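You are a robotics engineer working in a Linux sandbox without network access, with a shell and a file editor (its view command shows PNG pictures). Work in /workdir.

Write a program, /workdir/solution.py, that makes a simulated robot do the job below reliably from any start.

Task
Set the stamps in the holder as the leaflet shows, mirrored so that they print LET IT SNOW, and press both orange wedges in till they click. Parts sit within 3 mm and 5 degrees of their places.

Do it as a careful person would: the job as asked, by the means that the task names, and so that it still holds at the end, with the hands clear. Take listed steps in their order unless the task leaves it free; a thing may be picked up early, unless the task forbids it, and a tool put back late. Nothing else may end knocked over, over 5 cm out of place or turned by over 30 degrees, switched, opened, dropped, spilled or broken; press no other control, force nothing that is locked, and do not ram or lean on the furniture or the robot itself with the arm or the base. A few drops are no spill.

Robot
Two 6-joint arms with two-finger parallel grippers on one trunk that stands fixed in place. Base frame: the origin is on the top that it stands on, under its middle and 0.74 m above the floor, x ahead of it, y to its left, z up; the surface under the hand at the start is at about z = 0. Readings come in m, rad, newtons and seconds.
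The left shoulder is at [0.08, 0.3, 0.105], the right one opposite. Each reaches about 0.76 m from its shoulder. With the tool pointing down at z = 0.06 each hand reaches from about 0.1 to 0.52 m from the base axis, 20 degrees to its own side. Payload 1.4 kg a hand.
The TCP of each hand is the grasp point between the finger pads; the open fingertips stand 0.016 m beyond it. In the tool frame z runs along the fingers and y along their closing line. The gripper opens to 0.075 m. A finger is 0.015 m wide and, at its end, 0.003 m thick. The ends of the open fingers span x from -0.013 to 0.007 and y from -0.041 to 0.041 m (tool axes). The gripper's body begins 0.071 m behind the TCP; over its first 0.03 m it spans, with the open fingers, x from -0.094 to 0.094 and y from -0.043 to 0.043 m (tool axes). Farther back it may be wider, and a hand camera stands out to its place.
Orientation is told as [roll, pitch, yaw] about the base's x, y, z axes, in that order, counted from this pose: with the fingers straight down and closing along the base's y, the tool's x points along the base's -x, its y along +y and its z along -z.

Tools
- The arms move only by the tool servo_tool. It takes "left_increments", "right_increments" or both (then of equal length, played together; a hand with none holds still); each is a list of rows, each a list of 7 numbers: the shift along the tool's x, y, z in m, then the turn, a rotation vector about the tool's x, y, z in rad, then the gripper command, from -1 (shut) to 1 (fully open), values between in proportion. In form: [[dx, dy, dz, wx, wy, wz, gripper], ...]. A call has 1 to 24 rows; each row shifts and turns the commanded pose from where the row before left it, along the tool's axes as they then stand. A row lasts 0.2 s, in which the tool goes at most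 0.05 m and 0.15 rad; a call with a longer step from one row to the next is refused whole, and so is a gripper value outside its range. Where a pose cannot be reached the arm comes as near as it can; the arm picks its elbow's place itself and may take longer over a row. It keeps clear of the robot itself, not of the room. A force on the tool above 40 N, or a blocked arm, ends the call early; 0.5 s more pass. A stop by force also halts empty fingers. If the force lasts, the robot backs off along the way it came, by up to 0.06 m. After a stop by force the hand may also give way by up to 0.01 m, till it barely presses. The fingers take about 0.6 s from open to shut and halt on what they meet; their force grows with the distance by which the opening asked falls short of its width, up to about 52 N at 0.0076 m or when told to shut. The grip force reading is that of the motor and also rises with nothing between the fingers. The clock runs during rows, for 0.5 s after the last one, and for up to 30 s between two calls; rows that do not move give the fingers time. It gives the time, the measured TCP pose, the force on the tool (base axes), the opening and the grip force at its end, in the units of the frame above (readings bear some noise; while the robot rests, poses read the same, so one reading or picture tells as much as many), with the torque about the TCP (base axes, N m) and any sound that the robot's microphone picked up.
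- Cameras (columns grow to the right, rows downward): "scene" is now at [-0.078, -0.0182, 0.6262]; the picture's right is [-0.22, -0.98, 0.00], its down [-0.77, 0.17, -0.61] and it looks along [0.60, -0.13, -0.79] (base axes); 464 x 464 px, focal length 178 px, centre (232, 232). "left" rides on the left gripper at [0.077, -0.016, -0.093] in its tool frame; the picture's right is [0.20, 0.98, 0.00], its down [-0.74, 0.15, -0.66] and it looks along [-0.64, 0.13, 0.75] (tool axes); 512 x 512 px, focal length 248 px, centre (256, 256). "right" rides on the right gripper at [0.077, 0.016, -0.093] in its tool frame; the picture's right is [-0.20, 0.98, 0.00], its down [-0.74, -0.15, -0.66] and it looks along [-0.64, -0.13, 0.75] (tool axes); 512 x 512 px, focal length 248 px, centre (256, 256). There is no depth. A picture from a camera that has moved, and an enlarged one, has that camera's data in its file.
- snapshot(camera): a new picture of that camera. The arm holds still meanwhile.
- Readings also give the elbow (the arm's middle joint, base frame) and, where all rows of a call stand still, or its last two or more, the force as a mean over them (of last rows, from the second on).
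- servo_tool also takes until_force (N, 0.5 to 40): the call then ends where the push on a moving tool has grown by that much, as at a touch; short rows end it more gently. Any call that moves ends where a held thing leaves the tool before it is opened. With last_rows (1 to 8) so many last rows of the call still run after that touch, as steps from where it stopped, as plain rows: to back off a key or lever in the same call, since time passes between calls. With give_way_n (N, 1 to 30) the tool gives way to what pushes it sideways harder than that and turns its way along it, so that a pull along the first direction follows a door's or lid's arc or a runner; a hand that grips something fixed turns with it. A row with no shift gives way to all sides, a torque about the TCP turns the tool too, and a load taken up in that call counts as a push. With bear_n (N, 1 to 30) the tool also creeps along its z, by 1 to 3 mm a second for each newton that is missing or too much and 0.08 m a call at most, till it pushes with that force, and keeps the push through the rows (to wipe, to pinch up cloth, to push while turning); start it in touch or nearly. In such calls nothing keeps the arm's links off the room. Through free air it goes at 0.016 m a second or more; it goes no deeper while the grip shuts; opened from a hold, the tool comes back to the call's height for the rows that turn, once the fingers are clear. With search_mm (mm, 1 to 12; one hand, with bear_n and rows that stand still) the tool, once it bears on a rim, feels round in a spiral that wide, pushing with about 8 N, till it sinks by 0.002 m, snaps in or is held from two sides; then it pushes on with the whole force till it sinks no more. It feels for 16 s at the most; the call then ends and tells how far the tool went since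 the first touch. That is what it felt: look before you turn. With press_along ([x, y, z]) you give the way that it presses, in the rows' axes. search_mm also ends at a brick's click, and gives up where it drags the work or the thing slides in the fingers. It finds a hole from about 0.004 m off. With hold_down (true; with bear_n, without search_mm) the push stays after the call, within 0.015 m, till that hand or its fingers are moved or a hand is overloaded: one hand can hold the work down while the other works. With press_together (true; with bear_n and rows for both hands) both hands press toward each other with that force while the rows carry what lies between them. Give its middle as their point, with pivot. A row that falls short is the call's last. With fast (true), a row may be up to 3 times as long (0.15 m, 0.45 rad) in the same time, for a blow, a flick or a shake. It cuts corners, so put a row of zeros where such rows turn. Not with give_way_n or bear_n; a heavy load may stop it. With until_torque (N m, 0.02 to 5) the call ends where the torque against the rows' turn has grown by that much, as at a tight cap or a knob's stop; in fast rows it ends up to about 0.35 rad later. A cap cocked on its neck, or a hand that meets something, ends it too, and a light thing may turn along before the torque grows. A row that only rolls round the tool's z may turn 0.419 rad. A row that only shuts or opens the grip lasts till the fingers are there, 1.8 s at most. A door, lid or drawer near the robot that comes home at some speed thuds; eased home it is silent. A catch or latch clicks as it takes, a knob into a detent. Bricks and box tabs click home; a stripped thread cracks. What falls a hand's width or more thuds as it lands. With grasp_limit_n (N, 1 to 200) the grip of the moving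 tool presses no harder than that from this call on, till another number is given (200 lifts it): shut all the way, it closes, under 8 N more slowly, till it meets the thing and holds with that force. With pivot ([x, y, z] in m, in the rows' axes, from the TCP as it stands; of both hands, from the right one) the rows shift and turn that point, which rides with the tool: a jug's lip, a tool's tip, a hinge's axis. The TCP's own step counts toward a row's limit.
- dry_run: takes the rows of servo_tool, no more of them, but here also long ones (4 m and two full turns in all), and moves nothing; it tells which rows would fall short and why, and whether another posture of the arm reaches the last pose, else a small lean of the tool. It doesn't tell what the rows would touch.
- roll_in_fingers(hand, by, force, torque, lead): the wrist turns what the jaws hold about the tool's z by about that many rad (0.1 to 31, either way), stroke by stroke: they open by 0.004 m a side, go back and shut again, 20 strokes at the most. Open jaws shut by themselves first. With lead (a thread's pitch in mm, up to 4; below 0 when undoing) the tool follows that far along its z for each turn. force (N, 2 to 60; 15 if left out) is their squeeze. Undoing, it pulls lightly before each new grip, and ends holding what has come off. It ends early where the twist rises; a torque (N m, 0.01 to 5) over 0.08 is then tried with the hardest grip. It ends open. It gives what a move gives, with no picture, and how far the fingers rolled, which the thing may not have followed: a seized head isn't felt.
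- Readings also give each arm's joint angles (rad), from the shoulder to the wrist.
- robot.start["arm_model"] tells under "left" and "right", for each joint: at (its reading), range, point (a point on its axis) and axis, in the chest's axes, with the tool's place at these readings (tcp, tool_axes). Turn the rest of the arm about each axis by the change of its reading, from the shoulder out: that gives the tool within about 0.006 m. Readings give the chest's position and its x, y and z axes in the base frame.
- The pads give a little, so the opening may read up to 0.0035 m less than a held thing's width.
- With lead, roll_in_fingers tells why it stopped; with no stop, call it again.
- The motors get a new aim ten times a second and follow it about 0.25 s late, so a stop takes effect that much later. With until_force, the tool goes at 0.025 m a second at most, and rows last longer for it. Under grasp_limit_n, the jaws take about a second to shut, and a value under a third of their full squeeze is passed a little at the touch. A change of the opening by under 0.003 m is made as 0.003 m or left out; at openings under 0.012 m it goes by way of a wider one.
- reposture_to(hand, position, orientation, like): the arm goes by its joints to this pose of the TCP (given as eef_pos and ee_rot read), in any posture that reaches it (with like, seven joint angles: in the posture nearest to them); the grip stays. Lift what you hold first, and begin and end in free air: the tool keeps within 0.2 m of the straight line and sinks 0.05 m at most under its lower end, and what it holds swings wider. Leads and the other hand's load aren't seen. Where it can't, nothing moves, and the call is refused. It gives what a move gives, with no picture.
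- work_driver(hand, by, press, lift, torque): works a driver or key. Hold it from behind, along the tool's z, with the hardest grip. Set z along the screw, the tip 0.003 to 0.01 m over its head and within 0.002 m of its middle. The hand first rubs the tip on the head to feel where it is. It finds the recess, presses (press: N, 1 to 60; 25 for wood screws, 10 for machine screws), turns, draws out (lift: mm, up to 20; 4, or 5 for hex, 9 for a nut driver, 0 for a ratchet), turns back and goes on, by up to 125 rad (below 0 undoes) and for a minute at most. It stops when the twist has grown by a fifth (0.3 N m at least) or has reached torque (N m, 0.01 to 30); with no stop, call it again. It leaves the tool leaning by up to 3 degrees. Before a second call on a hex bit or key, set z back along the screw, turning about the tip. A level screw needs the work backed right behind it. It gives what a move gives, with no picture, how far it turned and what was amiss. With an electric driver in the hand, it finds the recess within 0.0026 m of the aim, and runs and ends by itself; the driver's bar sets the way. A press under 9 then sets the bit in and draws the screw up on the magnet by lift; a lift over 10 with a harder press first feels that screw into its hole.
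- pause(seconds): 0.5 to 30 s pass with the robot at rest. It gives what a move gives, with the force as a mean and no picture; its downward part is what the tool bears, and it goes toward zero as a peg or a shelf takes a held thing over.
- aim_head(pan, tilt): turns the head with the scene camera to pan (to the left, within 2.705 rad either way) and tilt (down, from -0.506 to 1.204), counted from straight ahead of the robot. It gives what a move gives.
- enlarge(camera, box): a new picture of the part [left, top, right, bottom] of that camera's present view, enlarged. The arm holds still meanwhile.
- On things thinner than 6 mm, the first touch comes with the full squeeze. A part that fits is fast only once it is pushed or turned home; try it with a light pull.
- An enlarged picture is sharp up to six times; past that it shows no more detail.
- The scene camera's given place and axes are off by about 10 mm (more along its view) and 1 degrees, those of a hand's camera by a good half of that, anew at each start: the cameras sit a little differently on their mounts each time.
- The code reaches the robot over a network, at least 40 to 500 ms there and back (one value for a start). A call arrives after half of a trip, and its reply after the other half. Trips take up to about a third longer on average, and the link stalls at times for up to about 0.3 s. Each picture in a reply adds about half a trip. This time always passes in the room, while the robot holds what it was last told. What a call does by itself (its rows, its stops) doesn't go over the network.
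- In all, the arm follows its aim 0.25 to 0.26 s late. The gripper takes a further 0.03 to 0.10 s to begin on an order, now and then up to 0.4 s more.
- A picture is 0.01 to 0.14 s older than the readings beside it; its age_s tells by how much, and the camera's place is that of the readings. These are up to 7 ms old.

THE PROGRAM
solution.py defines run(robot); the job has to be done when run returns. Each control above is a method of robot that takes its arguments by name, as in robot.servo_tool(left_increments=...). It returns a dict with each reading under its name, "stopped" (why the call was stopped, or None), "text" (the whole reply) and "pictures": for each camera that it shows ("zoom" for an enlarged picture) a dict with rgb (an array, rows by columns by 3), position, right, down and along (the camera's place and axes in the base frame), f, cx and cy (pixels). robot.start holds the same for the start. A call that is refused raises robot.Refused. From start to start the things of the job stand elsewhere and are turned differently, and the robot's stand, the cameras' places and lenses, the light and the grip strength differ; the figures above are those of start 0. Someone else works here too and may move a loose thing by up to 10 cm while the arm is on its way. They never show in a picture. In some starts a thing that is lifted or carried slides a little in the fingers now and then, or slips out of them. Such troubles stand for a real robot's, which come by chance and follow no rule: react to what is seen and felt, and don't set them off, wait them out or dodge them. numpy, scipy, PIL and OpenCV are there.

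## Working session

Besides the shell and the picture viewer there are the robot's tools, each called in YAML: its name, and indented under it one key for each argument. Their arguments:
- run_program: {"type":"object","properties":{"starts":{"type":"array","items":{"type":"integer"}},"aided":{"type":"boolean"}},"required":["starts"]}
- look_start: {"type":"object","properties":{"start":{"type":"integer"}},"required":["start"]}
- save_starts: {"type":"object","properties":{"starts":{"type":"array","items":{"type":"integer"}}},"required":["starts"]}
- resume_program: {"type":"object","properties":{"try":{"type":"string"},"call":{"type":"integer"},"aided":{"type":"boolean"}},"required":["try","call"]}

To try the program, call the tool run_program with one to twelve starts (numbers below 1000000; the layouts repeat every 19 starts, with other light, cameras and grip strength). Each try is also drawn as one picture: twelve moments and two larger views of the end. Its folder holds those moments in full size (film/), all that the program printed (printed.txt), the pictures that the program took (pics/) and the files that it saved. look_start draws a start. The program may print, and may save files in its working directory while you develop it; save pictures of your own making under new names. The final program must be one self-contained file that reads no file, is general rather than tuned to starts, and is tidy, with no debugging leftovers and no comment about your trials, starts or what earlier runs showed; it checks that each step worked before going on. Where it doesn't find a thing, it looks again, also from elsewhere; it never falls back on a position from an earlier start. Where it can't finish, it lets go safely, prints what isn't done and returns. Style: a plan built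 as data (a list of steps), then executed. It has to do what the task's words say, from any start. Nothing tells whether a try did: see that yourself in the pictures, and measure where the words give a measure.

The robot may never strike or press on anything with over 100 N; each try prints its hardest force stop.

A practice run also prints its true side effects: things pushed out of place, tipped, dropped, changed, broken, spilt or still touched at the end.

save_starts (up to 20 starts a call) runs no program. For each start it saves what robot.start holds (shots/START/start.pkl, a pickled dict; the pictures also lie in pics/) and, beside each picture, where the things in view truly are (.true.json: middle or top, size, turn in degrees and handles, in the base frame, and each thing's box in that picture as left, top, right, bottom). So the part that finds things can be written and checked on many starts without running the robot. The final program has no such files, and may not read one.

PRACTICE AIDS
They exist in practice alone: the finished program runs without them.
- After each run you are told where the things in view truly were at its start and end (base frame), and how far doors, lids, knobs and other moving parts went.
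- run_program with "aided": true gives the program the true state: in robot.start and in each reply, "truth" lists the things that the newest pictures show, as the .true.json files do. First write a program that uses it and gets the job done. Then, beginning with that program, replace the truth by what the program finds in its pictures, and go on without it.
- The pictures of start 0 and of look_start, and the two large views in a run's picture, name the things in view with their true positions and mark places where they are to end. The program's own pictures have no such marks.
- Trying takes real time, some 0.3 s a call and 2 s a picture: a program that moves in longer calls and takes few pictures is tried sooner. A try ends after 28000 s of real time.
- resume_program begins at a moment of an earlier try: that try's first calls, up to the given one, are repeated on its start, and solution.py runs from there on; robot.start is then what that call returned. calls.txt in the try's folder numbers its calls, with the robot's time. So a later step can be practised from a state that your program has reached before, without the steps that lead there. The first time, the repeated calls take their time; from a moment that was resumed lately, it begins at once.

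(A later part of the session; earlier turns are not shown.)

```bash
cd /workdir; cat src/d_work.py
```

```text
# ---------------------------------------------------------------------------- moving and looking

class Mishap(Exception):
    """A move did not go as planned; the step may be tried again."""


class Body:
    """The robot's arms and cameras, in true poses."""

    FULLY_OPEN = 75 * MM

    def __init__(self, robot):
        self.robot, start = robot, robot.start
        self.arms = [Arm(side, start) for side in ("right", "left")]
        self.table = Table(self.arms)
        self.joints = {arm: arm.inverse(reported_tool(start, arm.side)) for arm in self.arms}
        self.opening = {arm: self.FULLY_OPEN for arm in self.arms}
        self.lenses, self.gains = dict(start["pictures"]), {}
        self.scene_error = np.eye(4)
        self.readings, self.clicks = start, 0
        self.held, self.grasp, self.active = None, None, None

    def tool(self, arm):
        return arm.tool(self.joints[arm])

    def width(self, arm):
        return self.readings[arm.side + "_gripper_width"]

    def play(self, arm, rows, **options):
        grip = 2 * self.opening[arm] / self.FULLY_OPEN - 1
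        for first in range(0, len(rows), 24):
            increments = [[*map(float, row), grip] for row in rows[first:first + 24]]
            try:
                reply = self.robot.servo_tool(**{arm.side + "_increments": increments}, **options)
            except self.robot.Refused as refusal:
                raise Mishap(f"a move was refused: {refusal}") from None
            self.readings = reply
            self.joints[arm] = arm.inverse(reported_tool(reply, arm.side))
            self.clicks += "click" in reply["text"].lower()
            dbg("  play", arm.side, len(increments), "t", reply["t"], at(self.tool(arm)) * 1e3, "F", reply[arm.side + "_wrist_force"], "w", self.width(arm), reply["stopped"] or "", [l for l in reply["text"].split("\n") if l[:5] not in ("left_", "right", "chest", "head ", "left ") and l[:2] != "t:" or "reach" in l] or "")
            if reply["stopped"] or "out of reach" in reply["text"]:
                raise Mishap(reply["stopped"] or "a pose was out of reach")

    def follow(self, arm, waypoints, pace=0.04, **options):
        """Drive through joint waypoints in as few rows as the pace allows; a repeated one is a halt."""
        rows, here = [], self.joints[arm]
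        for leg in np.split(waypoints, np.flatnonzero((np.diff(waypoints, axis=0) == 0).all(1)) + 1):
            leg = np.vstack([here, leg])
            distance, angle = apart(arm.forward(leg[:-1]), arm.forward(leg[1:]))
            effort = np.maximum.reduce([distance / pace, angle / 0.13, abs(np.diff(leg, axis=0)).max(1) / 0.2])
            run = np.r_[0, np.cumsum(effort + 1e-9)]
            where = np.linspace(0, run[-1], int(run[-1]) + 2)
            poses = arm.forward(vectors(*(np.interp(where, run, joint) for joint in leg.T)))
            rows += [*step_between(poses[:-1], poses[1:]), np.zeros(6)]
            here = leg[-1]
        self.play(arm, rows, **options)

    def straight(self, arm, start, end):
        """Joint waypoints along a straight line, ending with a halt."""
        joints = arm.joints_for(start @ twist(np.r_[np.linspace(0, 1, 7)[1:], 1][:, None] * step_between(start, end)))
        if (arm.slack(joints) < -0.03).any():
            raise Mishap("a pose is out of reach")
        return joints

    def move(self, arm, *tools, pace=0.012, tolerance=np.inf, **options):
        """Go straight from pose to pose, and correct the last one till it is within the tolerance."""
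        poses = [self.tool(arm), *tools]
        self.follow(arm, np.vstack([self.straight(arm, a, b) for a, b in zip(poses, tools)])[:-1], pace, **options)
        for _ in range(3):
            distance, angle = apart(self.tool(arm), tools[-1])
            dbg("  off", step_between(tools[-1], self.tool(arm)) / np.repeat([MM, DEG], 3))
            if distance > 8 * MM and np.isfinite(tolerance):
                raise Mishap("the hand fell short")
            if max(distance, angle * 0.06) < tolerance:
                break
            self.follow(arm, arm.joints_for(tools[-1])[None], pace)

    def travel(self, arm, joints, margin=12 * MM):
        """Go over everything on the table to these joint readings, once the other arm is at home."""
        if self.active not in (None, arm):
            self.go_home(self.active)
        self.active = arm
        points = np.vstack(arm.shape(max(self.opening[arm], OPENING)))
        if self.held:
            points = np.vstack([points, carry(np.linalg.inv(self.grasp), self.held.solid.envelope)])
        skyline = self.table.terrain(arm, self.held).widened(margin + 2 * MM, SKYLINE)
        self.follow(arm, path_over(skyline, arm, points, self.joints[arm], joints, margin))
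        if apart(arm.forward(self.joints[arm]), arm.forward(joints))[0] > 20 * MM:
            raise Mishap("the arm fell short")

    def go_home(self, arm):
        self.active = None
        self.travel(arm, arm.home, 30 * MM)
        self.active = None

    def set_fingers(self, arm, opening):
        self.opening[arm] = opening
        self.play(arm, np.zeros((1, 6)))

    def look(self, arm=None, around=None):
        """A picture from a hand's camera or else the scene's, enlarged round some points if they are given."""
        camera = arm.side if arm else "scene"
        if around is None:
            picture = self.lenses[camera] = self.robot.snapshot(camera=camera)["pictures"][camera]
        else:
            lens = self.lenses[camera]
            size = len(lens["rgb"])
            place = self.tool(arm) @ arm.eye() if arm else reported_camera(lens) @ self.scene_error
            local = carry(np.linalg.inv(place), around)
            pixels = size / 2 + lens["f"] * local[:, :2] / np.maximum(local[:, 2:], 0.02)
            side = int(np.clip(np.ptp(pixels, axis=0).max(), size / 6, size - 2))
            left, top = (int(v) for v in np.clip((pixels.min(0) + pixels.max(0) - side) / 2, 0, size - side))
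            picture = self.robot.enlarge(camera=camera, box=[left, top, left + side, top + side])["pictures"]["zoom"]
        if self.gains.get(camera) is None:
            self.gains[camera] = white_balance([picture])
        place = reported_camera(picture)
        if arm:
            self.joints[arm] = arm.inverse(place @ np.linalg.inv(arm.mount))
        gains = self.gains[camera]
        return View(picture, self.tool(arm) @ arm.eye() if arm else place @ self.scene_error,
                    np.ones(3, np.float32) if gains is None else gains)


class Finder(Body):
    """Finds the holder and the parts, and calibrates the arms."""

    def clear_the_view(self):
        for arm in self.arms:
            self.go_home(arm)

    def holder_from_above(self):
        """The holder's pose and the close picture that shows it; the head looks round for it if need be."""
        for pan in (None, 0.0, -0.5, 0.5):
            if pan is not None:
                self.robot.aim_head(pan=pan, tilt=0.95)
            rough = self.look().find_holder()
            if rough is not None:
                view = self.look(around=carry(rough, 1.4 * rectangle(*HOLDER_HALF)))
                holder = view.find_holder()
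                if holder is not None:
                    arrows = carry(holder @ HALF_TURNS, grid([38.5, 40.5], [-2, 0, 2], [0]) * MM)
                    return holder @ HALF_TURNS[view.sample(view.red_ink, arrows).sum(1).argmax()], view
        raise Trouble("the holder is not in sight")

    def find_holder(self):
        holder, view = self.holder_from_above()
        self.calibration = Calibration(self.arms, moved_to(holder, view.point_at(view.pixels(at(holder)), HOLDER_TOP)))
        self.table.holder = self.calibration.holder()
        self.align_scene(holder, view)

    def align_scene(self, holder, view):
        """Correct the scene camera's pose so that it sees the holder where it is, and map the table."""
        self.scene_error = self.scene_error @ np.linalg.inv(view.place) @ self.table.holder @ np.linalg.inv(holder) @ view.place
        dbg("scene error", step_between(np.eye(4), self.scene_error) / np.repeat([MM, DEG], 3))
        self.table.lay_out(self.look())

    def calibrate(self, side):
        """Look at the holder from postures that differ as much as can be."""
        arm = next(arm for arm in self.arms if arm.side == side)
        holder = self.table.holder
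        joints, cameras = lookouts(self.table, arm, at(holder), [0.22, 0.29, 0.36], 40 * MM, np.array([-20, 0, 20]) * DEG)
        corners = carry(np.linalg.inv(cameras), carry(holder, rectangle(*HOLDER_HALF)))
        slopes = corners[..., :2] / corners[..., 2:]
        framed = (abs(slopes) < 0.88).all((1, 2)) & (slopes[..., Y] < 0.12).all(1)
        steep = unit(at(cameras) - at(holder))[:, Z] > 0.55
        joints = joints[framed & steep]
        if not len(joints):
            raise Trouble(f"the {side} camera cannot get the holder in view")
        tips = vectors(FINGERTIP[X], np.array([-1, 1]) * (self.FULLY_OPEN / 2 + FINGERTIP[Y]), FINGERTIP[Z])
        novelty = 9 - norm(joints - np.median(joints, 0))
        good, seen_tips = 0, []
        for _ in range(10):
            chosen = joints[novelty.argmax()]
            novelty = np.minimum(novelty, norm((joints - chosen) * [1, 1, 1, 1, 1, 0.5]))
            try:
                self.travel(arm, chosen, 35 * MM)
            except Mishap:
                continue
            view = self.look(arm)
            good += self.sight_holder(arm, view)
            seen_tips.append(view.find_fingertips(view.place @ np.linalg.inv(arm.eye()), tips))
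            dbg("tips", None if seen_tips[-1] is None else seen_tips[-1].ravel() * 1e3)
            if good == 6:
                break
        if good < 3:
            raise Trouble(f"the {side} arm could not be calibrated")
        seen_tips = [slopes for slopes in seen_tips if slopes is not None]
        dbg("before tips", arm.errors / np.r_[[DEG] * 10, [MM] * 3, [DEG] * 3])
        if seen_tips:
            self.calibration.saw_fingertips(arm, tips, np.median(seen_tips, 0))
        dbg("errors", arm.errors / np.r_[[DEG] * 10, [MM] * 3, [DEG] * 3], at(self.table.holder) * 1e3)
        self.opening[arm] = OPENING
        self.go_home(arm)

    def sight_holder(self, arm, view):
        """Take a view of the whole holder into the calibration."""
        holder = view.find_holder()
        if holder is None:
            return False
        holder = np.linalg.inv(view.place) @ nearest(holder @ HALF_TURNS, self.table.holder)
        taken = self.calibration.saw_holder(arm, self.joints[arm], holder)
        if not taken and apart(view.place @ holder, self.table.holder)[0] > 12 * MM:
            self.calibration.loosen_holder(0.1, 0.5)
            taken = self.calibration.saw_holder(arm, self.joints[arm], holder)
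        self.move_holder(self.calibration.holder())
        return taken

    def move_holder(self, holder):
        for part in self.table.parts:
            if part.seat is not None:
                part.put(holder @ np.linalg.inv(self.table.holder) @ part.pose)
        self.table.holder = holder

    def survey(self):
        """Find and read all the parts."""
        self.align_scene(*self.holder_from_above())
        self.search(lambda: len(self.table.parts) >= sum(len(row) + 1 for row in ROWS))
        dbg("parts", [(part.name, (at(part.pose) * 1e3).round().tolist(), round(float(part.pose[Z, Z]), 2)) for part in self.table.parts])

    def search(self, done):
        """Look from above, then with the hands all over the table, till what is wanted has been found."""
        self.glance()
        self.follow_leads()
        if done():
            return
        if self.active:
            self.go_home(self.active)
            self.glance()
            self.follow_leads()
        low, high = self.table.region()
        spots = grid(np.arange(0.1, high[X], 0.18), np.arange(low[Y] + 0.1, high[Y], 0.18), [0.02])
        hidden_first = np.argsort(np.min([norm(spots[:, :2] - arm.base - [0.08, 0.08 * arm.outward]) for arm in self.arms], 0)
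                                  + 0.5 * (spots[:, Y] > 0))
        for spot in spots[hidden_first]:
            if done():
                return
            view = self.visit(spot, [0.28, 0.36], [], wide=True)
            if view:
                self.notice(view)
                self.follow_leads()

    def glance(self):
        """Note from above whatever looks like a part and is not known."""
        low, high = self.table.region()
        middle = (low[Y] + high[Y]) / 2
        for ys in ((low[Y] + 0.05, middle + 0.03), (middle - 0.03, high[Y] - 0.05)):
            self.notice(self.look(around=grid([0.05, high[X]], ys, [0.02])))

    def unexplained(self, view, parts):
        """The patches in a view that look like parts on the table, other than these."""
        low, high = self.table.region()
        pixels = grid(np.arange(view.size[1]), np.arange(view.size[0]))[:, ::-1] + 0.5
        points = view.point_at(pixels, 0.034)[:, :2]
        mask = view.parts & ((points > low) & (points < high)).all(1).reshape(view.parts.shape)
        mask &= 1 - view.cover(carry(self.table.holder @ shift(41 * MM, 0, 0), rectangle(7 * MM, 10 * MM)))
        for part in parts:
            if view.within(view.pixels(at(part.pose)), -100):
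                mask &= 1 - view.cover(carry(part.pose, part.solid.envelope * 1.25))
        return mask

    def notice(self, view):
        table = self.table
        mask = self.unexplained(view, table.parts)
        for point in view.blobs(cv2.morphologyEx(mask, cv2.MORPH_OPEN, disc(2))):
            known = [*table.leads, *table.dead_ends]
            if point[X] < table.board[:, X].max() + 8 * MM and all(norm(point - other) > 18 * MM for other in known):
                table.leads.append(point)
        dbg("leads", len(table.leads))

    def follow_leads(self):
        table = self.table
        while table.leads:
            lead = min(table.leads, key=lambda point: point[Y])
            looks, count = [], len(table.parts)
            for _ in range(3):
                view = self.visit(lead, [0.17, 0.22, 0.3], looks)
                if view is None:
                    break
                self.examine(view)
                if any(norm(at(part.pose) - lead) < 25 * MM for part in table.parts) or view.sample(view.parts, lead + 0.5 * STAMP_SOLID.corners).mean() < 0.1:
                    break
            if len(table.parts) <= count:
                table.dead_ends.append(lead)
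            table.leads = [other for other in table.leads if other is not lead]

    def visit(self, point, distances, looks, faces=None, wide=False):
        """Take a picture of a point with a hand, from a new direction or one that shows certain faces."""
        options = []
        for arm in self.arms:
            joints, cameras = lookouts(self.table, arm, point, distances, 18 * MM)
            away = unit(at(cameras) - point)
            costs = (3 * abs(away[:, Z] - 0.82) + 4 * norm(at(cameras) - point) + 0.5 * (arm is not self.active)
                     + 0.15 * abs(joints - self.joints[arm]).max(1, initial=0))
            for look in looks:
                costs += 4 * np.maximum(away @ look - 0.6, 0)
            if faces is not None:
                costs -= 3 * np.clip(away @ faces.T, 0, 0.7).sum(1)
            options += [(cost, arm, q, look) for cost, q, look in zip(costs, joints, away)]
        if not options:
            return None
        _, arm, joints, look = min(options, key=lambda option: option[0])
        looks.append(look)
        try:
            self.travel(arm, joints)
        except Mishap:
            self.recover()
            return None
        return self.look(arm, None if wide else point + 0.065 * np.vstack([np.eye(3), -np.eye(3)]))

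    def examine(self, view):
        """Bring the list of loose parts up to date with a close picture; returns the parts that it shows."""
        table = self.table
        mask = self.unexplained(view, [part for part in table.parts if part.seat is not None])
        rest, seen = mask.copy(), []
        for _ in range(6):
            _, thickness, _, pixel = cv2.minMaxLoc(cv2.distanceTransform(np.pad(rest, 1), cv2.DIST_L2, 3)[1:-1, 1:-1])
            point = view.point_at(np.array(pixel, float), 20 * MM)
            if thickness < 6 * MM * view.scale(point):
                break
            solid, pose, score = view.find_part(rest, point, table.support, table.loose())
            rest &= 1 - cv2.circle(0 * rest, pixel, int(thickness), 1, -1)
            dbg(" part?", "wedge" if solid is WEDGE_SOLID else "stamp", score, None if pose is None else at(pose) * 1e3)
            if score < 0.75 or not view.within(view.pixels(carry(pose, solid.corners)), 3).all():
                continue
            rest &= 1 - view.cover(carry(pose, solid.envelope * 1.1))
            mask &= 1 - view.cover(carry(pose, solid.envelope * 1.1))
            near = [part for part in table.loose() if part.solid is solid and norm(at(part.pose) - at(pose)) < 16 * MM]
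            part = near[0] if near else Part(solid, pose)
            dbg("  moved", step_between(part.body, nearest(pose @ CUBE_TURNS, part.body)) / np.repeat([MM, DEG], 3) if near else "new")
            part.saw(view, pose)
            dbg("  is", part.name, np.sort(part.match.ravel())[:-4:-1], "up", part.pose[Z, :3], "yaw", np.arctan2(part.pose[Y, X], part.pose[X, X]) / DEG - 90)
            table.parts += [] if near else [part]
            seen.append(part)
        for part in table.loose():
            points = carry(part.pose, 0.5 * part.solid.corners)
            if (part not in seen and view.within(view.pixels(points), 3).all()
                    and view.sample(mask | view.dark, points).mean() < 0.3):
                dbg("  gone", part.name)
                table.parts.remove(part)
        table.leads = [lead for lead in table.leads if all(norm(at(part.pose) - lead) > 12 * MM for part in seen)]
        return seen

    def recover(self):
        """Rise clear of whatever the hand has met."""
        arm = self.active
        if arm and self.tool(arm)[Z, 3] < 0.08:
            if not self.held:
                self.opening[arm] = OPENING
            try:
                self.move(arm, hovering(self.tool(arm), 30 * MM))
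            except Mishap:
                self.follow(arm, self.joints[arm][None] - [0, 0.12, 0, 0, 0, 0])
```

```bash
cd /workdir; cat src/e_task.py; cat devhead.py mk.py dev.py x_short.py
```

```text
# ---------------------------------------------------------------------------- the job

def seat_of(row, place):
    """The pose, in the holder's frame, of the part at a place in a row, counted from the right."""
    y = -SLOT_HALF[Y] + (place + 0.5) * STAMP_SIDE
    if place < len(ROWS[row]):
        return shift(SLOT_X[row], y, STAMP_SIDE / 2 - SLOT_DEPTH)
    return shift(SLOT_X[row], (y - STAMP_SIDE / 2 + SLOT_HALF[Y]) / 2, WEDGE_SOLID.corners[:, Z].max() - SLOT_DEPTH)


class Worker(Finder):
    """Carries the parts to their seats."""

    GAP = 3 * MM

    def set_part(self, name, row, place):
        seat, part = seat_of(row, place), None
        for _ in range(14):
            try:
                if not self.held:
                    part = self.choose(name, part)
                    self.pick_up(Route(self.table, part, seat))
                if self.deliver(name, seat):
                    return
            except Mishap as mishap:
                dbg("MISHAP", mishap)
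                self.recover()
        raise Trouble(f"{name} could not be set")

    def choose(self, name, last):
        """The part to take next: the one in work, else one with the right face, else one that is unread."""
        def candidates(wanted):
            return [part for part in self.table.loose() if part.name == wanted]

        if last in candidates(name):
            return last
        for _ in range(2):
            for part in candidates(None):
                while not candidates(name) and part in candidates(None) and len(part.looks) < 2:
                    faces = (part.body @ FACES)[part.sight < 0.4, :3, Z]
                    view = self.visit(at(part.pose), [0.17, 0.22, 0.3], part.looks, faces)
                    if view is None:
                        break
                    self.examine(view)
            found = candidates(name) or (name != WEDGE and candidates(None))
            if found:
                return min(found, key=lambda part: norm(at(part.pose) - at(self.table.holder)))
            self.table.dead_ends = []
            self.search(lambda: candidates(name) or (name != WEDGE and candidates(None)))
        raise Trouble(f"{name} was not found")

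    def pick_up(self, route):
        part = route.part
        cost, arm, tool = route.first_grip()
        dbg("PICK", part.name, arm.side, cost, at(tool) * 1e3, "tilt", np.arcsin(tool[Z, X]) / DEG)
        if not np.isfinite(cost):
            raise Trouble(f"{part.name or 'a stamp'} cannot be gripped where it lies")
        self.opening[arm] = OPENING
        try:
            self.travel(arm, arm.joints_for(hovering(tool)))
        except Mishap:
            self.table.bans.append((arm, tool))
            raise
        expected, name = part.pose, part.name
        seen = self.examine(self.look(arm, at(expected) + 0.05 * np.vstack([np.eye(3), -np.eye(3)])))
        if part not in seen:
            if part in self.table.parts:
                self.table.parts.remove(part)
                self.table.leads.append(at(expected))
                self.follow_leads()
            raise Mishap("the part is not as it was")
        grasp = np.linalg.inv(expected) @ tool
        tool = part.pose @ grasp
        if part.name != name or apart(part.pose, expected)[1] > 12 * DEG or np.isinf(Reach(self.table, arm, part).cost(tool)):
            raise Mishap("the part needs another grip")
        try:
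            self.move(arm, hovering(tool, 22 * MM), tolerance=1.5 * MM)
            self.move(arm, tool, pace=6 * MM, tolerance=1.2 * MM)
        except Mishap:
            self.table.bans.append((arm, tool))
            raise
        self.set_fingers(arm, 0)
        across = np.ptp(part.solid.envelope @ grasp[:3, Y])
        if not -4.5 * MM < self.width(arm) - across < 2 * MM:
            self.set_fingers(arm, OPENING)
            raise Mishap("the grip missed")
        self.held, self.grasp, self.route = part, grasp, route
        part.looks = []
        self.move(arm, hovering(tool))

    def check_grasp(self, arm, view):
        """Measure how the part lies between the fingers."""
        part, tool = self.held, self.tool(arm)
        best = (None, 0)
        for x, z, tilt in grid([0, -4 * MM, 4 * MM], [0, 4 * MM], [0, -12 * DEG, 12 * DEG]):
            start = tool @ shift(x, 0, z) @ np.linalg.inv(self.grasp)
            start = moved_to(tool @ turn(Y, tilt) @ np.linalg.inv(self.grasp), at(start))
            pose, shares = view.fit(part.solid, start, [4 * MM, 0.5 * MM, 4 * MM, 0.3 * DEG, 8 * DEG, 0.3 * DEG],
                                    np.array([2.5, 1.5, 1, 1]) * MM, tool)
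            score = shares[0] + 0.5 * shares[1]
            if score > best[1] + 0.05:
                best = (pose, score)
            if score > 1:
                break
        dbg("  grasp", best[1], step_between(np.linalg.inv(self.grasp), np.linalg.inv(tool) @ best[0]) / np.repeat([MM, DEG], 3))
        if best[1] > 0.6:
            self.grasp = np.linalg.inv(best[0]) @ tool
        part.put(tool @ np.linalg.inv(self.grasp))

    def deliver(self, name, seat):
        """Take the held part to its seat if this grip allows, else to a free spot; true once it is seated."""
        arm, part = self.active, self.held
        if self.width(arm) < 10 * MM:
            self.held = None
            self.table.parts.remove(part)
            raise Mishap("the part slipped out")
        goal = self.route.goal(arm, self.grasp) if part.name == name else None
        if goal is None:
            self.put_down(arm, part)
            return False
        return self.insert(arm, part, np.linalg.inv(self.table.holder) @ goal)

    def put_down(self, arm, part):
        cost, spot, tool = self.route.stopover(arm, self.grasp)
        dbg("PUT", cost, spot, None if tool is None else np.arcsin(tool[Z, X]) / DEG)
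        if spot is None:
            raise Trouble("there is no free spot to put a part down")

        def landing():
            pose = tool @ np.linalg.inv(self.grasp)
            return moved_to(pose, spot + [0, 0, part.solid.rest_height(pose)]) @ self.grasp

        self.travel(arm, arm.joints_for(hovering(landing())))
        self.check_grasp(arm, self.look(arm))
        self.move(arm, hovering(landing(), 6 * MM), tolerance=1.5 * MM)
        self.move(arm, landing(), pace=3 * MM)
        self.let_go(arm)

    def let_go(self, arm):
        pose = level(self.tool(arm) @ np.linalg.inv(self.grasp))
        self.held.put(pose)
        self.held = None
        self.set_fingers(arm, OPENING)
        self.move(arm, hovering(self.tool(arm), 32 * MM))

    def sense(self, arm):
        """The holder's pose as the hand camera sees it from here, and the picture."""
        view = self.look(arm)
        holder, (share,) = view.fit(RIM, self.table.holder, np.repeat([3 * MM, 0.4 * DEG], 3),
                                    np.array([6, 3, 1.5, 0.8, 0.8]) * MM)
        dbg("  holder", share, step_between(self.table.holder, holder) / np.repeat([MM, DEG], 3))
        return holder, view

    def insert(self, arm, part, seat):
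        entry = seat if part.name == WEDGE else shift(0, self.GAP, 0) @ seat
        self.travel(arm, arm.joints_for(hovering(self.table.holder @ entry @ self.grasp, 32 * MM)))
        holder, view = self.sense(arm)
        self.check_grasp(arm, view)
        poised = shift(0, 0, SLOT_DEPTH + 2.5 * MM) @ entry
        self.move(arm, holder @ shift(0, 0, 28 * MM) @ entry @ self.grasp, holder @ poised @ self.grasp, pace=6 * MM, tolerance=0.8 * MM)
        for _ in range(4):
            holder, view = self.sense(arm)
            self.check_grasp(arm, view)
            off = step_between(holder @ poised, part.pose)
            dbg("  aim", off / np.repeat([MM, DEG], 3))
            if (abs(off) < np.array([0.6 * MM, 1.2 * MM, 1.5 * MM, 3 * DEG, 1.5 * DEG, 0.9 * DEG])).all():
                break
            self.move(arm, holder @ poised @ self.grasp, tolerance=0.6 * MM)
        self.move(arm, holder @ shift(0, 0, 4 * MM) @ entry @ self.grasp, pace=3 * MM)
        off = step_between(holder @ entry, self.tool(arm) @ np.linalg.inv(self.grasp))
        if off[Z] > 7 * MM:
            raise Mishap("the part stands on the rim")
        home = seat if part.name == WEDGE else shift(0, -0.7 * MM, 0) @ seat
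        self.move(arm, holder @ shift(0, 0, 1.5 * MM) @ home @ self.grasp, holder @ shift(0, 0, -0.5 * MM) @ home @ self.grasp, pace=2 * MM)
        holder, view = self.sense(arm)
        self.check_grasp(arm, view)
        dbg("  seated", step_between(holder @ seat, part.pose) / np.repeat([MM, DEG], 3))
        self.let_go(arm)
        holder, view = self.sense(arm)
        part.put(self.table.holder @ seat)
        part.seat = seat
        return True

    def press_wedge(self, row):
        top = self.table.holder @ seat_of(row, len(ROWS[row])) @ shift(0, 0, WEDGE_SOLID.corners[:, Z].max())
        tools = top @ (turn(Z, np.arange(4) * np.pi / 2)[:, None] @ turn(Y, np.array([0, -10, 10]) * DEG) @ GRIP).reshape(-1, 4, 4)
        wedge = min(self.table.parts, key=lambda part: norm(at(part.pose) - at(top)))
        costs = np.array([Reach(self.table, arm, wedge, 0).cost(tools) + 0.5 * (arm is not self.active) for arm in self.arms])
        dbg("PRESS", costs, self.clicks)
        which, best = np.unravel_index(costs.argmin(), costs.shape)
        arm, tool = self.arms[which], tools[best]
        self.opening[arm] = 0
        self.travel(arm, arm.joints_for(hovering(tool, 25 * MM)))
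        holder, view = self.sense(arm)
        tool = holder @ np.linalg.inv(self.table.holder) @ tool
        self.move(arm, hovering(tool, 8 * MM), tolerance=0.8 * MM)
        for depth in range(-6, 12, 2):
            self.move(arm, hovering(tool, -depth * MM), pace=2 * MM)
            holder, view = self.sense(arm)
            dbg("  depth", depth, step_between(holder @ np.linalg.inv(self.table.holder) @ tools[best], self.tool(arm)) / np.repeat([MM, DEG], 3), self.clicks)
            if abs(self.readings[arm.side + "_wrist_force"][2]) > 28:
                break
        self.move(arm, hovering(tool, 35 * MM))
        self.opening[arm] = OPENING

    def finish(self):
        if self.active:
            self.go_home(self.active)


def make_plan():
    """The job as a list of steps: what each achieves, the Worker's method and its arguments."""
    plan = [("clear the view", "clear_the_view", ()),
            ("find the holder", "find_holder", ()),
            ("calibrate the right arm", "calibrate", ("right",)),
            ("calibrate the left arm", "calibrate", ("left",)),
            ("find the parts", "survey", ())]
    for row, names in enumerate(ROWS):
        for place, name in enumerate([*names, WEDGE]):
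            plan.append((f"set {name} in row {row + 1}", "set_part", (name, row, place)))
        plan.append((f"press the wedge of row {row + 1} home", "press_wedge", (row,)))
    return plan + [("withdraw the hands", "finish", ())]


def run(robot):
    worker, plan = Worker(robot), make_plan()
    for done, (_, method, arguments) in enumerate(plan):
        dbg("=====", plan[done][0])
        try:
            getattr(worker, method)(*arguments)
        except (Trouble, Mishap) as trouble:
            print(f"Stopped: {trouble}. Not done: " + "; ".join(step[0] for step in plan[done:]))
            return
    print("Done.")
import pickle as _pk, time as _tm
_notes = open("notes.txt", "w") if __name__ != "prog" else None
_calls = []
def dbg(*a):
    def f(v):
        if isinstance(v, (float, np.floating)): return "%.3f" % v
        if isinstance(v, np.ndarray): return np.array2string(v, precision=2, suppress_small=True, max_line_width=200)
        return str(v)
    print("[%d]" % len(_calls), *map(f, a), file=_notes, flush=True)
class _Logged:
    def __init__(s, r): s.r, s.start, s.Refused = r, r.start, r.Refused
    def __getattr__(s, name):
        def call(**k):
            try: out = getattr(s.r, name)(**k)
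            except s.Refused as e:
                _calls.append((name, k, {"refused": str(e)})); dbg("REFUSED", e); raise
            _calls.append((name, k, out if "pictures" not in out else {**out, "pictures": {c: {**p, "rgb": cv2.imencode(".png", p["rgb"])[1]} for c, p in out["pictures"].items()}}))
            return out
        return call
_run = run
def run(robot):
    t = _tm.process_time()
    try: _run(_Logged(robot))
    finally:
        dbg("cpu", _tm.process_time() - t)
        _pk.dump((robot.start, _calls), open("log.pkl", "wb"))
import sys,glob,re
src=''.join(open(f).read() for f in sorted(glob.glob('/workdir/src/[a-e]_*.py')))
if len(sys.argv)>1 and sys.argv[1]=='final':
    src=''.join(l for l in src.splitlines(True) if not l.strip().startswith('dbg('))
else:
    for extra in sys.argv[1:]: src+='\n\n'+open(extra).read()
    src+='\n\n'+open('/workdir/devhead.py').read()
open('/workdir/solution.py','w').write(src)
import glob,pickle,types,sys,numpy as np,cv2
np.set_printoptions(precision=2,suppress=True,linewidth=180)
def load(extra=(),quiet=False):
    m=types.ModuleType('prog')
    for f in sorted(glob.glob('/workdir/src/[a-e]_*.py'))+list(extra): exec(compile(open(f).read(),f,'exec'),m.__dict__)
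    if not hasattr(m,'run'): m.run=None
    exec(open('/workdir/devhead.py').read(),m.__dict__)
    if quiet: m.dbg=lambda *a:None
    return m
def log(run):
    start,calls=pickle.load(open(glob.glob(f'/workdir/runs/{run}*/log.pkl')[0],'rb'))
    return start,calls
def unpack(r):
    if 'pictures' not in r: return r
    return {**r,'pictures':{c:{**p,'rgb':cv2.imdecode(p['rgb'],1)} for c,p in r['pictures'].items()}}
class End(BaseException): pass
class Replay:
    class Refused(Exception): pass
    def __init__(s,run,m,stop=None): s.start,s.calls=log(run); s.i=0; s.m=m; s.stop=stop or len(s.calls)
    def __getattr__(s,name):
        def call(**k):
            if s.i>=s.stop: raise End('end of log')
            n,kk,r=s.calls[s.i]; s.i+=1; s.m._calls.append(0)
            if n!=name: raise End(f'diverged at {s.i}: {name} vs {n}')
            if 'refused' in r: raise s.Refused(r['refused'])
            return unpack(r)
        return call
def draw(m,view,rgb,solid,pose,col=(0,255,255),k=1):
    for g in solid.edges(view,pose):
        for u in view.pixels(m.carry(pose,g[0])): cv2.circle(rgb,(int(u[0]*k),int(u[1]*k)),1,col,-1)
def sheet(ims,cols,out,size=None):
    if size: ims=[cv2.resize(i,(size,size),interpolation=cv2.INTER_AREA) for i in ims]
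    ims=list(ims)+[0*ims[0]]*(-len(ims)%cols)
    cv2.imwrite(out,np.vstack([np.hstack(ims[i:i+cols]) for i in range(0,len(ims),cols)])[...,::-1])
_mp=make_plan
def make_plan(): return _mp()[:6]
```

```bash
cd /workdir; ls runs runs/007_start8 runs/007_start8/pics | head -100; sed -n '/set L/,$p' runs/007_start8/notes.txt | cut -c1-220
```

```text
runs:
002_start1
003_start11
004_start0
005_start0
005_start11
006_start0
007_start8

runs/007_start8:
calls.txt
film
film.png
log.pkl
notes.txt
pics
printed.txt
solution.py

runs/007_start8/pics:
000_left.json
000_left.png
000_right.json
000_right.png
000_scene.json
000_scene.png
005_scene.json
005_scene.png
006_zoom.json
006_zoom.png
007_scene.json
007_scene.png
010_right.json
010_right.png
012_right.json
012_right.png
015_right.json
015_right.png
019_right.json
019_right.png
022_right.json
022_right.png
024_right.json
024_right.png
030_left.json
030_left.png
033_left.json
033_left.png
037_left.json
037_left.png
041_left.json
041_left.png
044_left.json
044_left.png
046_left.json
046_left.png
050_scene.json
050_scene.png
051_zoom.json
051_zoom.png
052_scene.json
052_scene.png
053_zoom.json
053_zoom.png
054_zoom.json
054_zoom.png
057_zoom.json
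057_zoom.png
059_zoom.json
059_zoom.png
061_zoom.json
061_zoom.png
064_zoom.json
064_zoom.png
066_zoom.json
066_zoom.png
069_zoom.json
069_zoom.png
071_zoom.json
071_zoom.png
073_zoom.json
073_zoom.png
076_zoom.json
076_zoom.png
078_zoom.json
078_zoom.png
080_zoom.json
080_zoom.png
083_zoom.json
083_zoom.png
085_zoom.json
085_zoom.png
088_zoom.json
088_zoom.png
099_right.json
099_right.png
105_right.json
105_right.png
109_right.json
109_right.png
[67] ===== set L in row 1
[67] PICK L right -0.000 [282.54 -13.45  39.56] tilt -0.000
[68]   play right 14 t 138.900 [283.53 -12.01  76.17] F [2.0, 3.0, 1.0] w 0.034  
[69]  part? stamp 1.142 [283.89 -13.62  22.92]
[69]   moved [ 1.34 -3.19 -0.64 -0.   -0.   -0.36]
[69]   is L [0.99 0.76 0.59] up [-0.  0.  1.] yaw -89.480
[69]  part? stamp 0.278 [303.72  24.65  26.04]
[70]   play right 3 t 140.800 [280.66 -17.04  61.13] F [1.8, 2.7, 0.2] w 0.034  
[70]   off [ 0.39  3.26 -0.21  0.15  0.33 -0.25]
[71]   play right 2 t 141.800 [285.37 -16.37  62.42] F [-1.3, 0.2, 0.4] w 0.034  
[71]   off [-0.23 -1.46 -1.5   0.09 -0.29  0.43]
[72]   play right 2 t 142.900 [282.64 -18.04  59.78] F [1.2, 2.6, 0.2] w 0.034  
[72]   off [ 1.41  1.29  1.14 -0.08 -0.01  0.15]
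[73]   play right 2 t 144.000 [284.42 -15.27  61.99] F [-2.0, -2.9, -0.6] w 0.034  
[74]   play right 5 t 145.700 [284.66 -15.93  40.23] F [0.2, -0.3, 0.8] w 0.034  
[74]   off [-0.68 -0.76 -1.31 -0.01 -0.01 -0.14]
[75]   play right 2 t 146.700 [284.16 -16.52  38.03] F [0.1, 0.1, 1.8] w 0.034  
[75]   off [-0.09 -0.25  0.89 -0.01 -0.02 -0.25]
[76]   play right 1 t 147.800 [284.06 -16.82  37.81] F [0.7, 0.1, 1.3] w 0.023  
[77]   play right 5 t 149.400 [285.04 -17.2   75.95] F [-0.7, 0.8, -1.7] w 0.023  
[77]   off [ 0.59 -1.12  2.97 -0.07  0.21  0.15]
[78]   play right 8 t 151.700 [ 282.66 -235.37   75.7 ] F [1.8, -0.2, 0.6] w 0.023  
[79]   holder 0.908 [ 1.4  -0.23 -0.8  -0.16  0.29  0.1 ]
[79]   grasp 0.761 [ -0.24  -2.7    1.86 -10.54  -0.07   0.03]
[80]   play right 7 t 154.200 [ 285.45 -235.78   58.13] F [0.0, -0.4, 0.7] w 0.023  
[80]   off [-0.55  0.46 -3.46 -0.04 -0.04 -0.38]
[81]   play right 2 t 155.300 [ 284.95 -235.35   53.6 ] F [0.0, -0.4, 1.1] w 0.023  
[81]   off [-0.16  0.92  1.08 -0.1   0.06  0.02]
[82]   play right 2 t 156.400 [ 285.51 -236.21   53.73] F [1.7, 0.8, 0.1] w 0.023  
[82]   off [ 0.66  0.37  0.79 -0.17 -0.28  0.18]
[83]   play right 2 t 157.400 [ 285.27 -235.48   54.14] F [0.6, 0.0, -0.6] w 0.023  
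[84]   holder 0.921 [ 1.18  0.58 -1.29 -0.11  0.35  0.2 ]
[84]   grasp 0.947 [ 0.02  3.8  -2.33 -9.56 -0.03  0.03]
[84]   aim [ 0.63  3.45 -2.45 -9.46  0.06  0.06]
[85]   play right 3 t 159.100 [ 285.77 -241.96   56.5 ] F [-1.1, -0.1, -0.4] w 0.023  
[85]   off [ 0.15  0.12 -1.6   0.64  0.33 -0.1 ]
[86]   play right 2 t 160.100 [ 285.25 -241.17   54.96] F [-0.6, -0.8, -0.9] w 0.023  
[86]   off [-0.07  0.62  0.12 -0.13 -0.07 -0.26]
[87]   play right 2 t 161.200 [ 285.57 -241.38   54.75] F [-0.8, 0.5, -0.8] w 0.023  
[87]   off [ 0.2   0.31  0.25 -0.17 -0.07 -0.04]
[88]   holder 0.934 [ 1.23  0.31 -1.4  -0.12  0.4   0.08]
[88]   grasp 0.557 [ 0.3  -1.09  0.97  1.39 -0.    0.  ]
[88]   aim [ 0.96  0.77 -0.47  0.03  0.22  0.22]
[89]   play right 2 t 162.700 [ 285.68 -242.2    55.36] F [0.3, -0.4, -0.5] w 0.023  
[89]   off [ 0.44  0.13 -0.62 -0.   -0.08 -0.01]
[90]   play right 2 t 163.800 [ 285.57 -241.69   55.25] F [-0.3, 0.1, 0.0] w 0.023  
[90]   off [-0.01  0.22 -0.34 -0.14 -0.08 -0.06]
[91]   holder 0.940 [ 1.2   0.02 -1.45 -0.13  0.43  0.09]
[91]   grasp 0.587 [ 0.01  7.31 -3.92 17.07 -0.05 -0.03]
[91]   aim [ 0.97  0.51 -0.01  0.04  0.15  0.1 ]
[92]   play right 2 t 165.300 [ 284.74 -242.     55.11] F [1.8, -0.5, 0.0] w 0.023  
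[92]   off [ 0.05  1.05 -0.24  0.37 -0.16  0.19]
[93]   play right 2 t 166.300 [ 285.54 -241.28   54.78] F [-1.3, 0.3, -0.7] w 0.023  
[93]   off [-0.51  0.24  0.3   0.17 -0.1  -0.07]
[94]   play right 2 t 167.300 [ 285.41 -240.84   54.64] F [-1.6, 0.1, -1.4] w 0.023  
[94]   off [-0.88  0.37  0.58  0.06  0.18 -0.17]
[95]   play right 2 t 168.400 [ 286.38 -242.49   55.41] F [-1.4, 0.2, -0.7] w 0.023  
[96]   holder 0.941 [ 1.45 -0.43 -1.2  -0.13  0.46 -0.02]
[96]   grasp 0.580 [ 0.11  7.52 -4.16 16.82 -0.02 -0.03]
[96]   aim [ 1.69  0.05  0.2  -0.26  0.26  0.09]
[97]   play right 2 t 170.000 [ 284.4  -243.11   54.96] F [1.3, 1.4, 0.5] w 0.023  
[97]   off [ 0.76  1.51 -0.09  0.01 -0.04  0.2 ]
[98]   play right 2 t 171.000 [ 284.88 -242.29   54.44] F [-2.2, -0.8, -0.6] w 0.023  
[98]   off [ 0.17  1.02  0.68 -0.12  0.02 -0.01]
[99]   play right 2 t 172.100 [ 286.   -243.12   54.83] F [-1.4, -0.3, -1.1] w 0.023  
[99]   off [ 0.81 -0.1   0.01 -0.02  0.02  0.09]
[100]   play right 2 t 173.100 [ 286.69 -242.71   55.64] F [-1.2, 0.6, -1.7] w 0.023  
[101]   play right 5 t 174.800 [ 285.15 -241.47   52.45] F [-1.1, -2.2, 21.9] w 0.023  
[101]   off [-2.85  0.74 -5.16  0.07  0.01  0.09]
[101] MISHAP the part stands on the rim
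[102]   play right 4 t 176.200 [ 286.47 -241.49   77.33] F [-0.4, -0.5, -2.1] w 0.023  
[102]   off [ 1.77 -1.1   4.8   0.19  0.01 -0.28]
[102] PUT 1.190 [ 0.3  -0.02  0.01] -20.000
[103]   play right 7 t 178.300 [293.96 -33.02  76.24] F [-1.2, -2.3, -0.7] w 0.023  
[104]   grasp 0.885 [-0.08  1.75 -0.19  3.02 -0.02  0.  ]
[105]   play right 4 t 180.200 [297.88 -29.56  42.65] F [0.0, -0.8, 1.8] w 0.023  
[105]   off [-2.33 -0.7  -0.29  0.35  0.18  0.17]
[106]   play right 2 t 181.300 [298.55 -31.17  41.16] F [-0.7, 1.1, 0.8] w 0.023  
[106]   off [-0.31 -1.37  0.56  0.06  0.06  0.45]
[107]   play right 2 t 182.300 [296.53 -32.55  39.77] F [1.7, 2.7, 0.6] w 0.023  
[107]   off [ 1.47  0.64  1.4  -0.05  0.06  0.12]
[108]   play right 2 t 183.400 [297.01 -31.36  40.97] F [-0.3, -1.7, -1.1] w 0.023  
[109]   play right 3 t 184.600 [296.11 -31.55  37.97] F [0.3, 2.1, 2.0] w 0.023  
[109]   off [-0.91  1.07 -2.21  0.02  0.    0.01]
[110]   play right 1 t 185.700 [296.31 -31.35  37.36] F [-1.9, -1.6, -0.2] w 0.034  
[111]   play right 4 t 187.200 [296.77 -31.39  67.73] F [1.0, 0.9, -1.0] w 0.034  
[111]   off [ 0.6  -0.47  1.51 -0.01 -0.   -0.22]
[111] PICK L right 0.000 [295.81 -23.55  38.93] tilt -0.000
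[112]   play right 7 t 189.900 [295.79 -22.46  80.26] F [0.0, -2.4, 1.2] w 0.034  
[113]  part? stamp 1.157 [297.35 -17.73  22.6 ]
[113]   moved [ 1.55  2.82 -0.32 -0.    0.    0.46]
[113]   is L [0.98 0.76 0.59] up [0. 0. 1.] yaw -89.517
[113]  part? stamp 0.658 [301.89  31.45  21.34]
[114]   play right 3 t 191.700 [296.52 -21.13  61.85] F [-0.3, 0.3, 0.5] w 0.034  
[114]   off [ 0.39  0.87 -1.24 -0.13 -0.03  0.4 ]
[115]   play right 2 t 192.800 [297.4  -20.43  59.6 ] F [0.4, 0.1, 1.1] w 0.034  
[115]   off [-0.3  -0.03  1.    0.04  0.2   0.29]
[116]   play right 5 t 194.500 [297.55 -22.1   38.97] F [-1.2, -0.4, 1.7] w 0.034  
[116]   off [ 1.36 -0.16 -0.37 -0.    0.19  0.  ]
[117]   play right 2 t 195.500 [298.04 -20.3   37.5 ] F [0.0, 1.2, 0.3] w 0.034  
[117]   off [-0.43 -0.66  1.1   0.05 -0.04 -0.  ]
[118]   play right 2 t 196.600 [297.23 -20.6   37.5 ] F [1.6, 2.1, -0.6] w 0.034  
[118]   off [-0.14  0.15  1.1   0.05 -0.04 -0.12]
[119]   play right 1 t 197.600 [297.23 -20.8   37.58] F [-0.3, -0.1, 0.1] w 0.023  
[120]   play right 5 t 199.300 [297.07 -20.57  77.54] F [0.6, 0.2, -2.0] w 0.023  
[120]   off [-0.17  0.31  1.07 -0.06  0.08 -0.23]
[121]   play right 8 t 201.600 [ 282.91 -234.26   78.42] F [2.3, 0.6, 1.7] w 0.023  
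[122]   holder 0.895 [ 1.5   0.06 -0.8  -0.14  0.33  0.04]
[122]   grasp 0.838 [-0.16 -2.59  1.84 -4.78 -0.05  0.06]
[123]   play right 7 t 204.100 [ 285.66 -236.13   55.74] F [-0.6, 0.0, 2.1] w 0.023  
[123]   off [ 1.9   0.2  -1.09 -0.04 -0.3  -0.04]
[124]   play right 2 t 205.100 [ 285.82 -234.59   54.51] F [0.6, -0.5, 1.3] w 0.023  
[124]   off [ 0.47  0.01  0.26 -0.17 -0.18 -0.14]
[125]   holder 0.894 [ 0.96  1.11 -1.42 -0.11  0.36  0.2 ]
[125]   grasp 0.888 [-0.51  2.02 -1.78  7.51  0.01 -0.04]
[125]   aim [ 1.02  1.01 -1.64  7.62  0.2  -0.02]
[126]   play right 3 t 206.800 [ 285.73 -232.35   56.11] F [-0.2, -0.8, -0.2] w 0.023  
[126]   off [-0.63  0.25  0.11  0.51 -0.24 -0.22]
[127]   play right 2 t 208.000 [ 285.46 -233.45   55.38] F [-1.6, -1.0, -0.5] w 0.023  
[127]   off [ 0.43  0.53  0.9  -0.18  0.27  0.04]
[128]   play right 2 t 209.100 [ 286.37 -233.26   56.41] F [-1.6, -0.4, -1.2] w 0.023  
[128]   off [ 0.3  -0.38 -0.14 -0.07  0.15  0.15]
[129]   holder 0.940 [ 1.45 -0.45 -1.08  0.05  0.14 -0.08]
[129]   grasp 1.031 [ 0.01 -3.71  4.65 -8.52 -0.01  0.02]
[129]   aim [ 1.49 -1.93  4.41 -8.87  0.35  0.19]
[130]   play right 3 t 210.700 [ 284.29 -233.39   53.06] F [1.1, 0.8, 0.4] w 0.023  
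[130]   off [ 0.52  1.74 -1.06  0.27  0.32  0.14]
[131]   play right 2 t 211.800 [ 285.46 -233.22   52.08] F [-1.2, 0.0, -1.0] w 0.023  
[131]   off [ 0.46  0.57 -0.08  0.01 -0.08  0.31]
[132]   play right 2 t 212.800 [ 285.36 -231.8    51.66] F [-0.1, -1.0, -0.4] w 0.023  
[132]   off [-0.91  0.66  0.49 -0.52 -0.19 -0.08]
[133]   play right 2 t 213.900 [ 285.33 -232.1    51.47] F [1.9, -0.9, 0.4] w 0.023  
[134]   holder 0.922 [ 1.24  0.89 -1.39 -0.16  0.33  0.19]
[134]   grasp 0.947 [ 0.1   0.61 -0.7   0.19 -0.03  0.04]
[134]   aim [ 0.37  0.17 -1.21  0.39  0.01 -0.09]
[135]   play right 4 t 215.700 [ 285.23 -231.89   44.96] F [0.6, -0.1, 5.9] w 0.023  
[135]   off [ 0.01  0.85 -0.86  0.22 -0.47  0.18]
[136]   play right 6 t 217.600 [ 285.08 -234.04   44.2 ] F [0.5, 2.8, 19.7] w 0.023  
[136]   off [-1.9   1.03 -4.42  0.41 -0.64  0.23]
[137]   holder 0.902 [ 1.69 -0.94 -2.68 -0.31  0.46 -0.08]
[137]   grasp 1.099 [-0.06 -0.77  0.68 -0.61 -0.04  0.03]
[137]   seated [ 0.19  2.33  5.95  0.13 -0.47  0.07]
[138]   play right 1 t 218.900 [ 285.32 -234.53   42.29] F [-1.7, 2.4, 12.5] w 0.034  
[139]   play right 4 t 220.400 [ 285.95 -235.56   71.04] F [1.0, 0.8, -1.2] w 0.034  
[139]   off [ 1.35 -0.34  3.13  0.04  0.29 -0.39]
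[140]   holder 0.956 [ 1.71 -0.54 -0.82 -0.26  0.27  0.04]
[140] cpu 17.415
```

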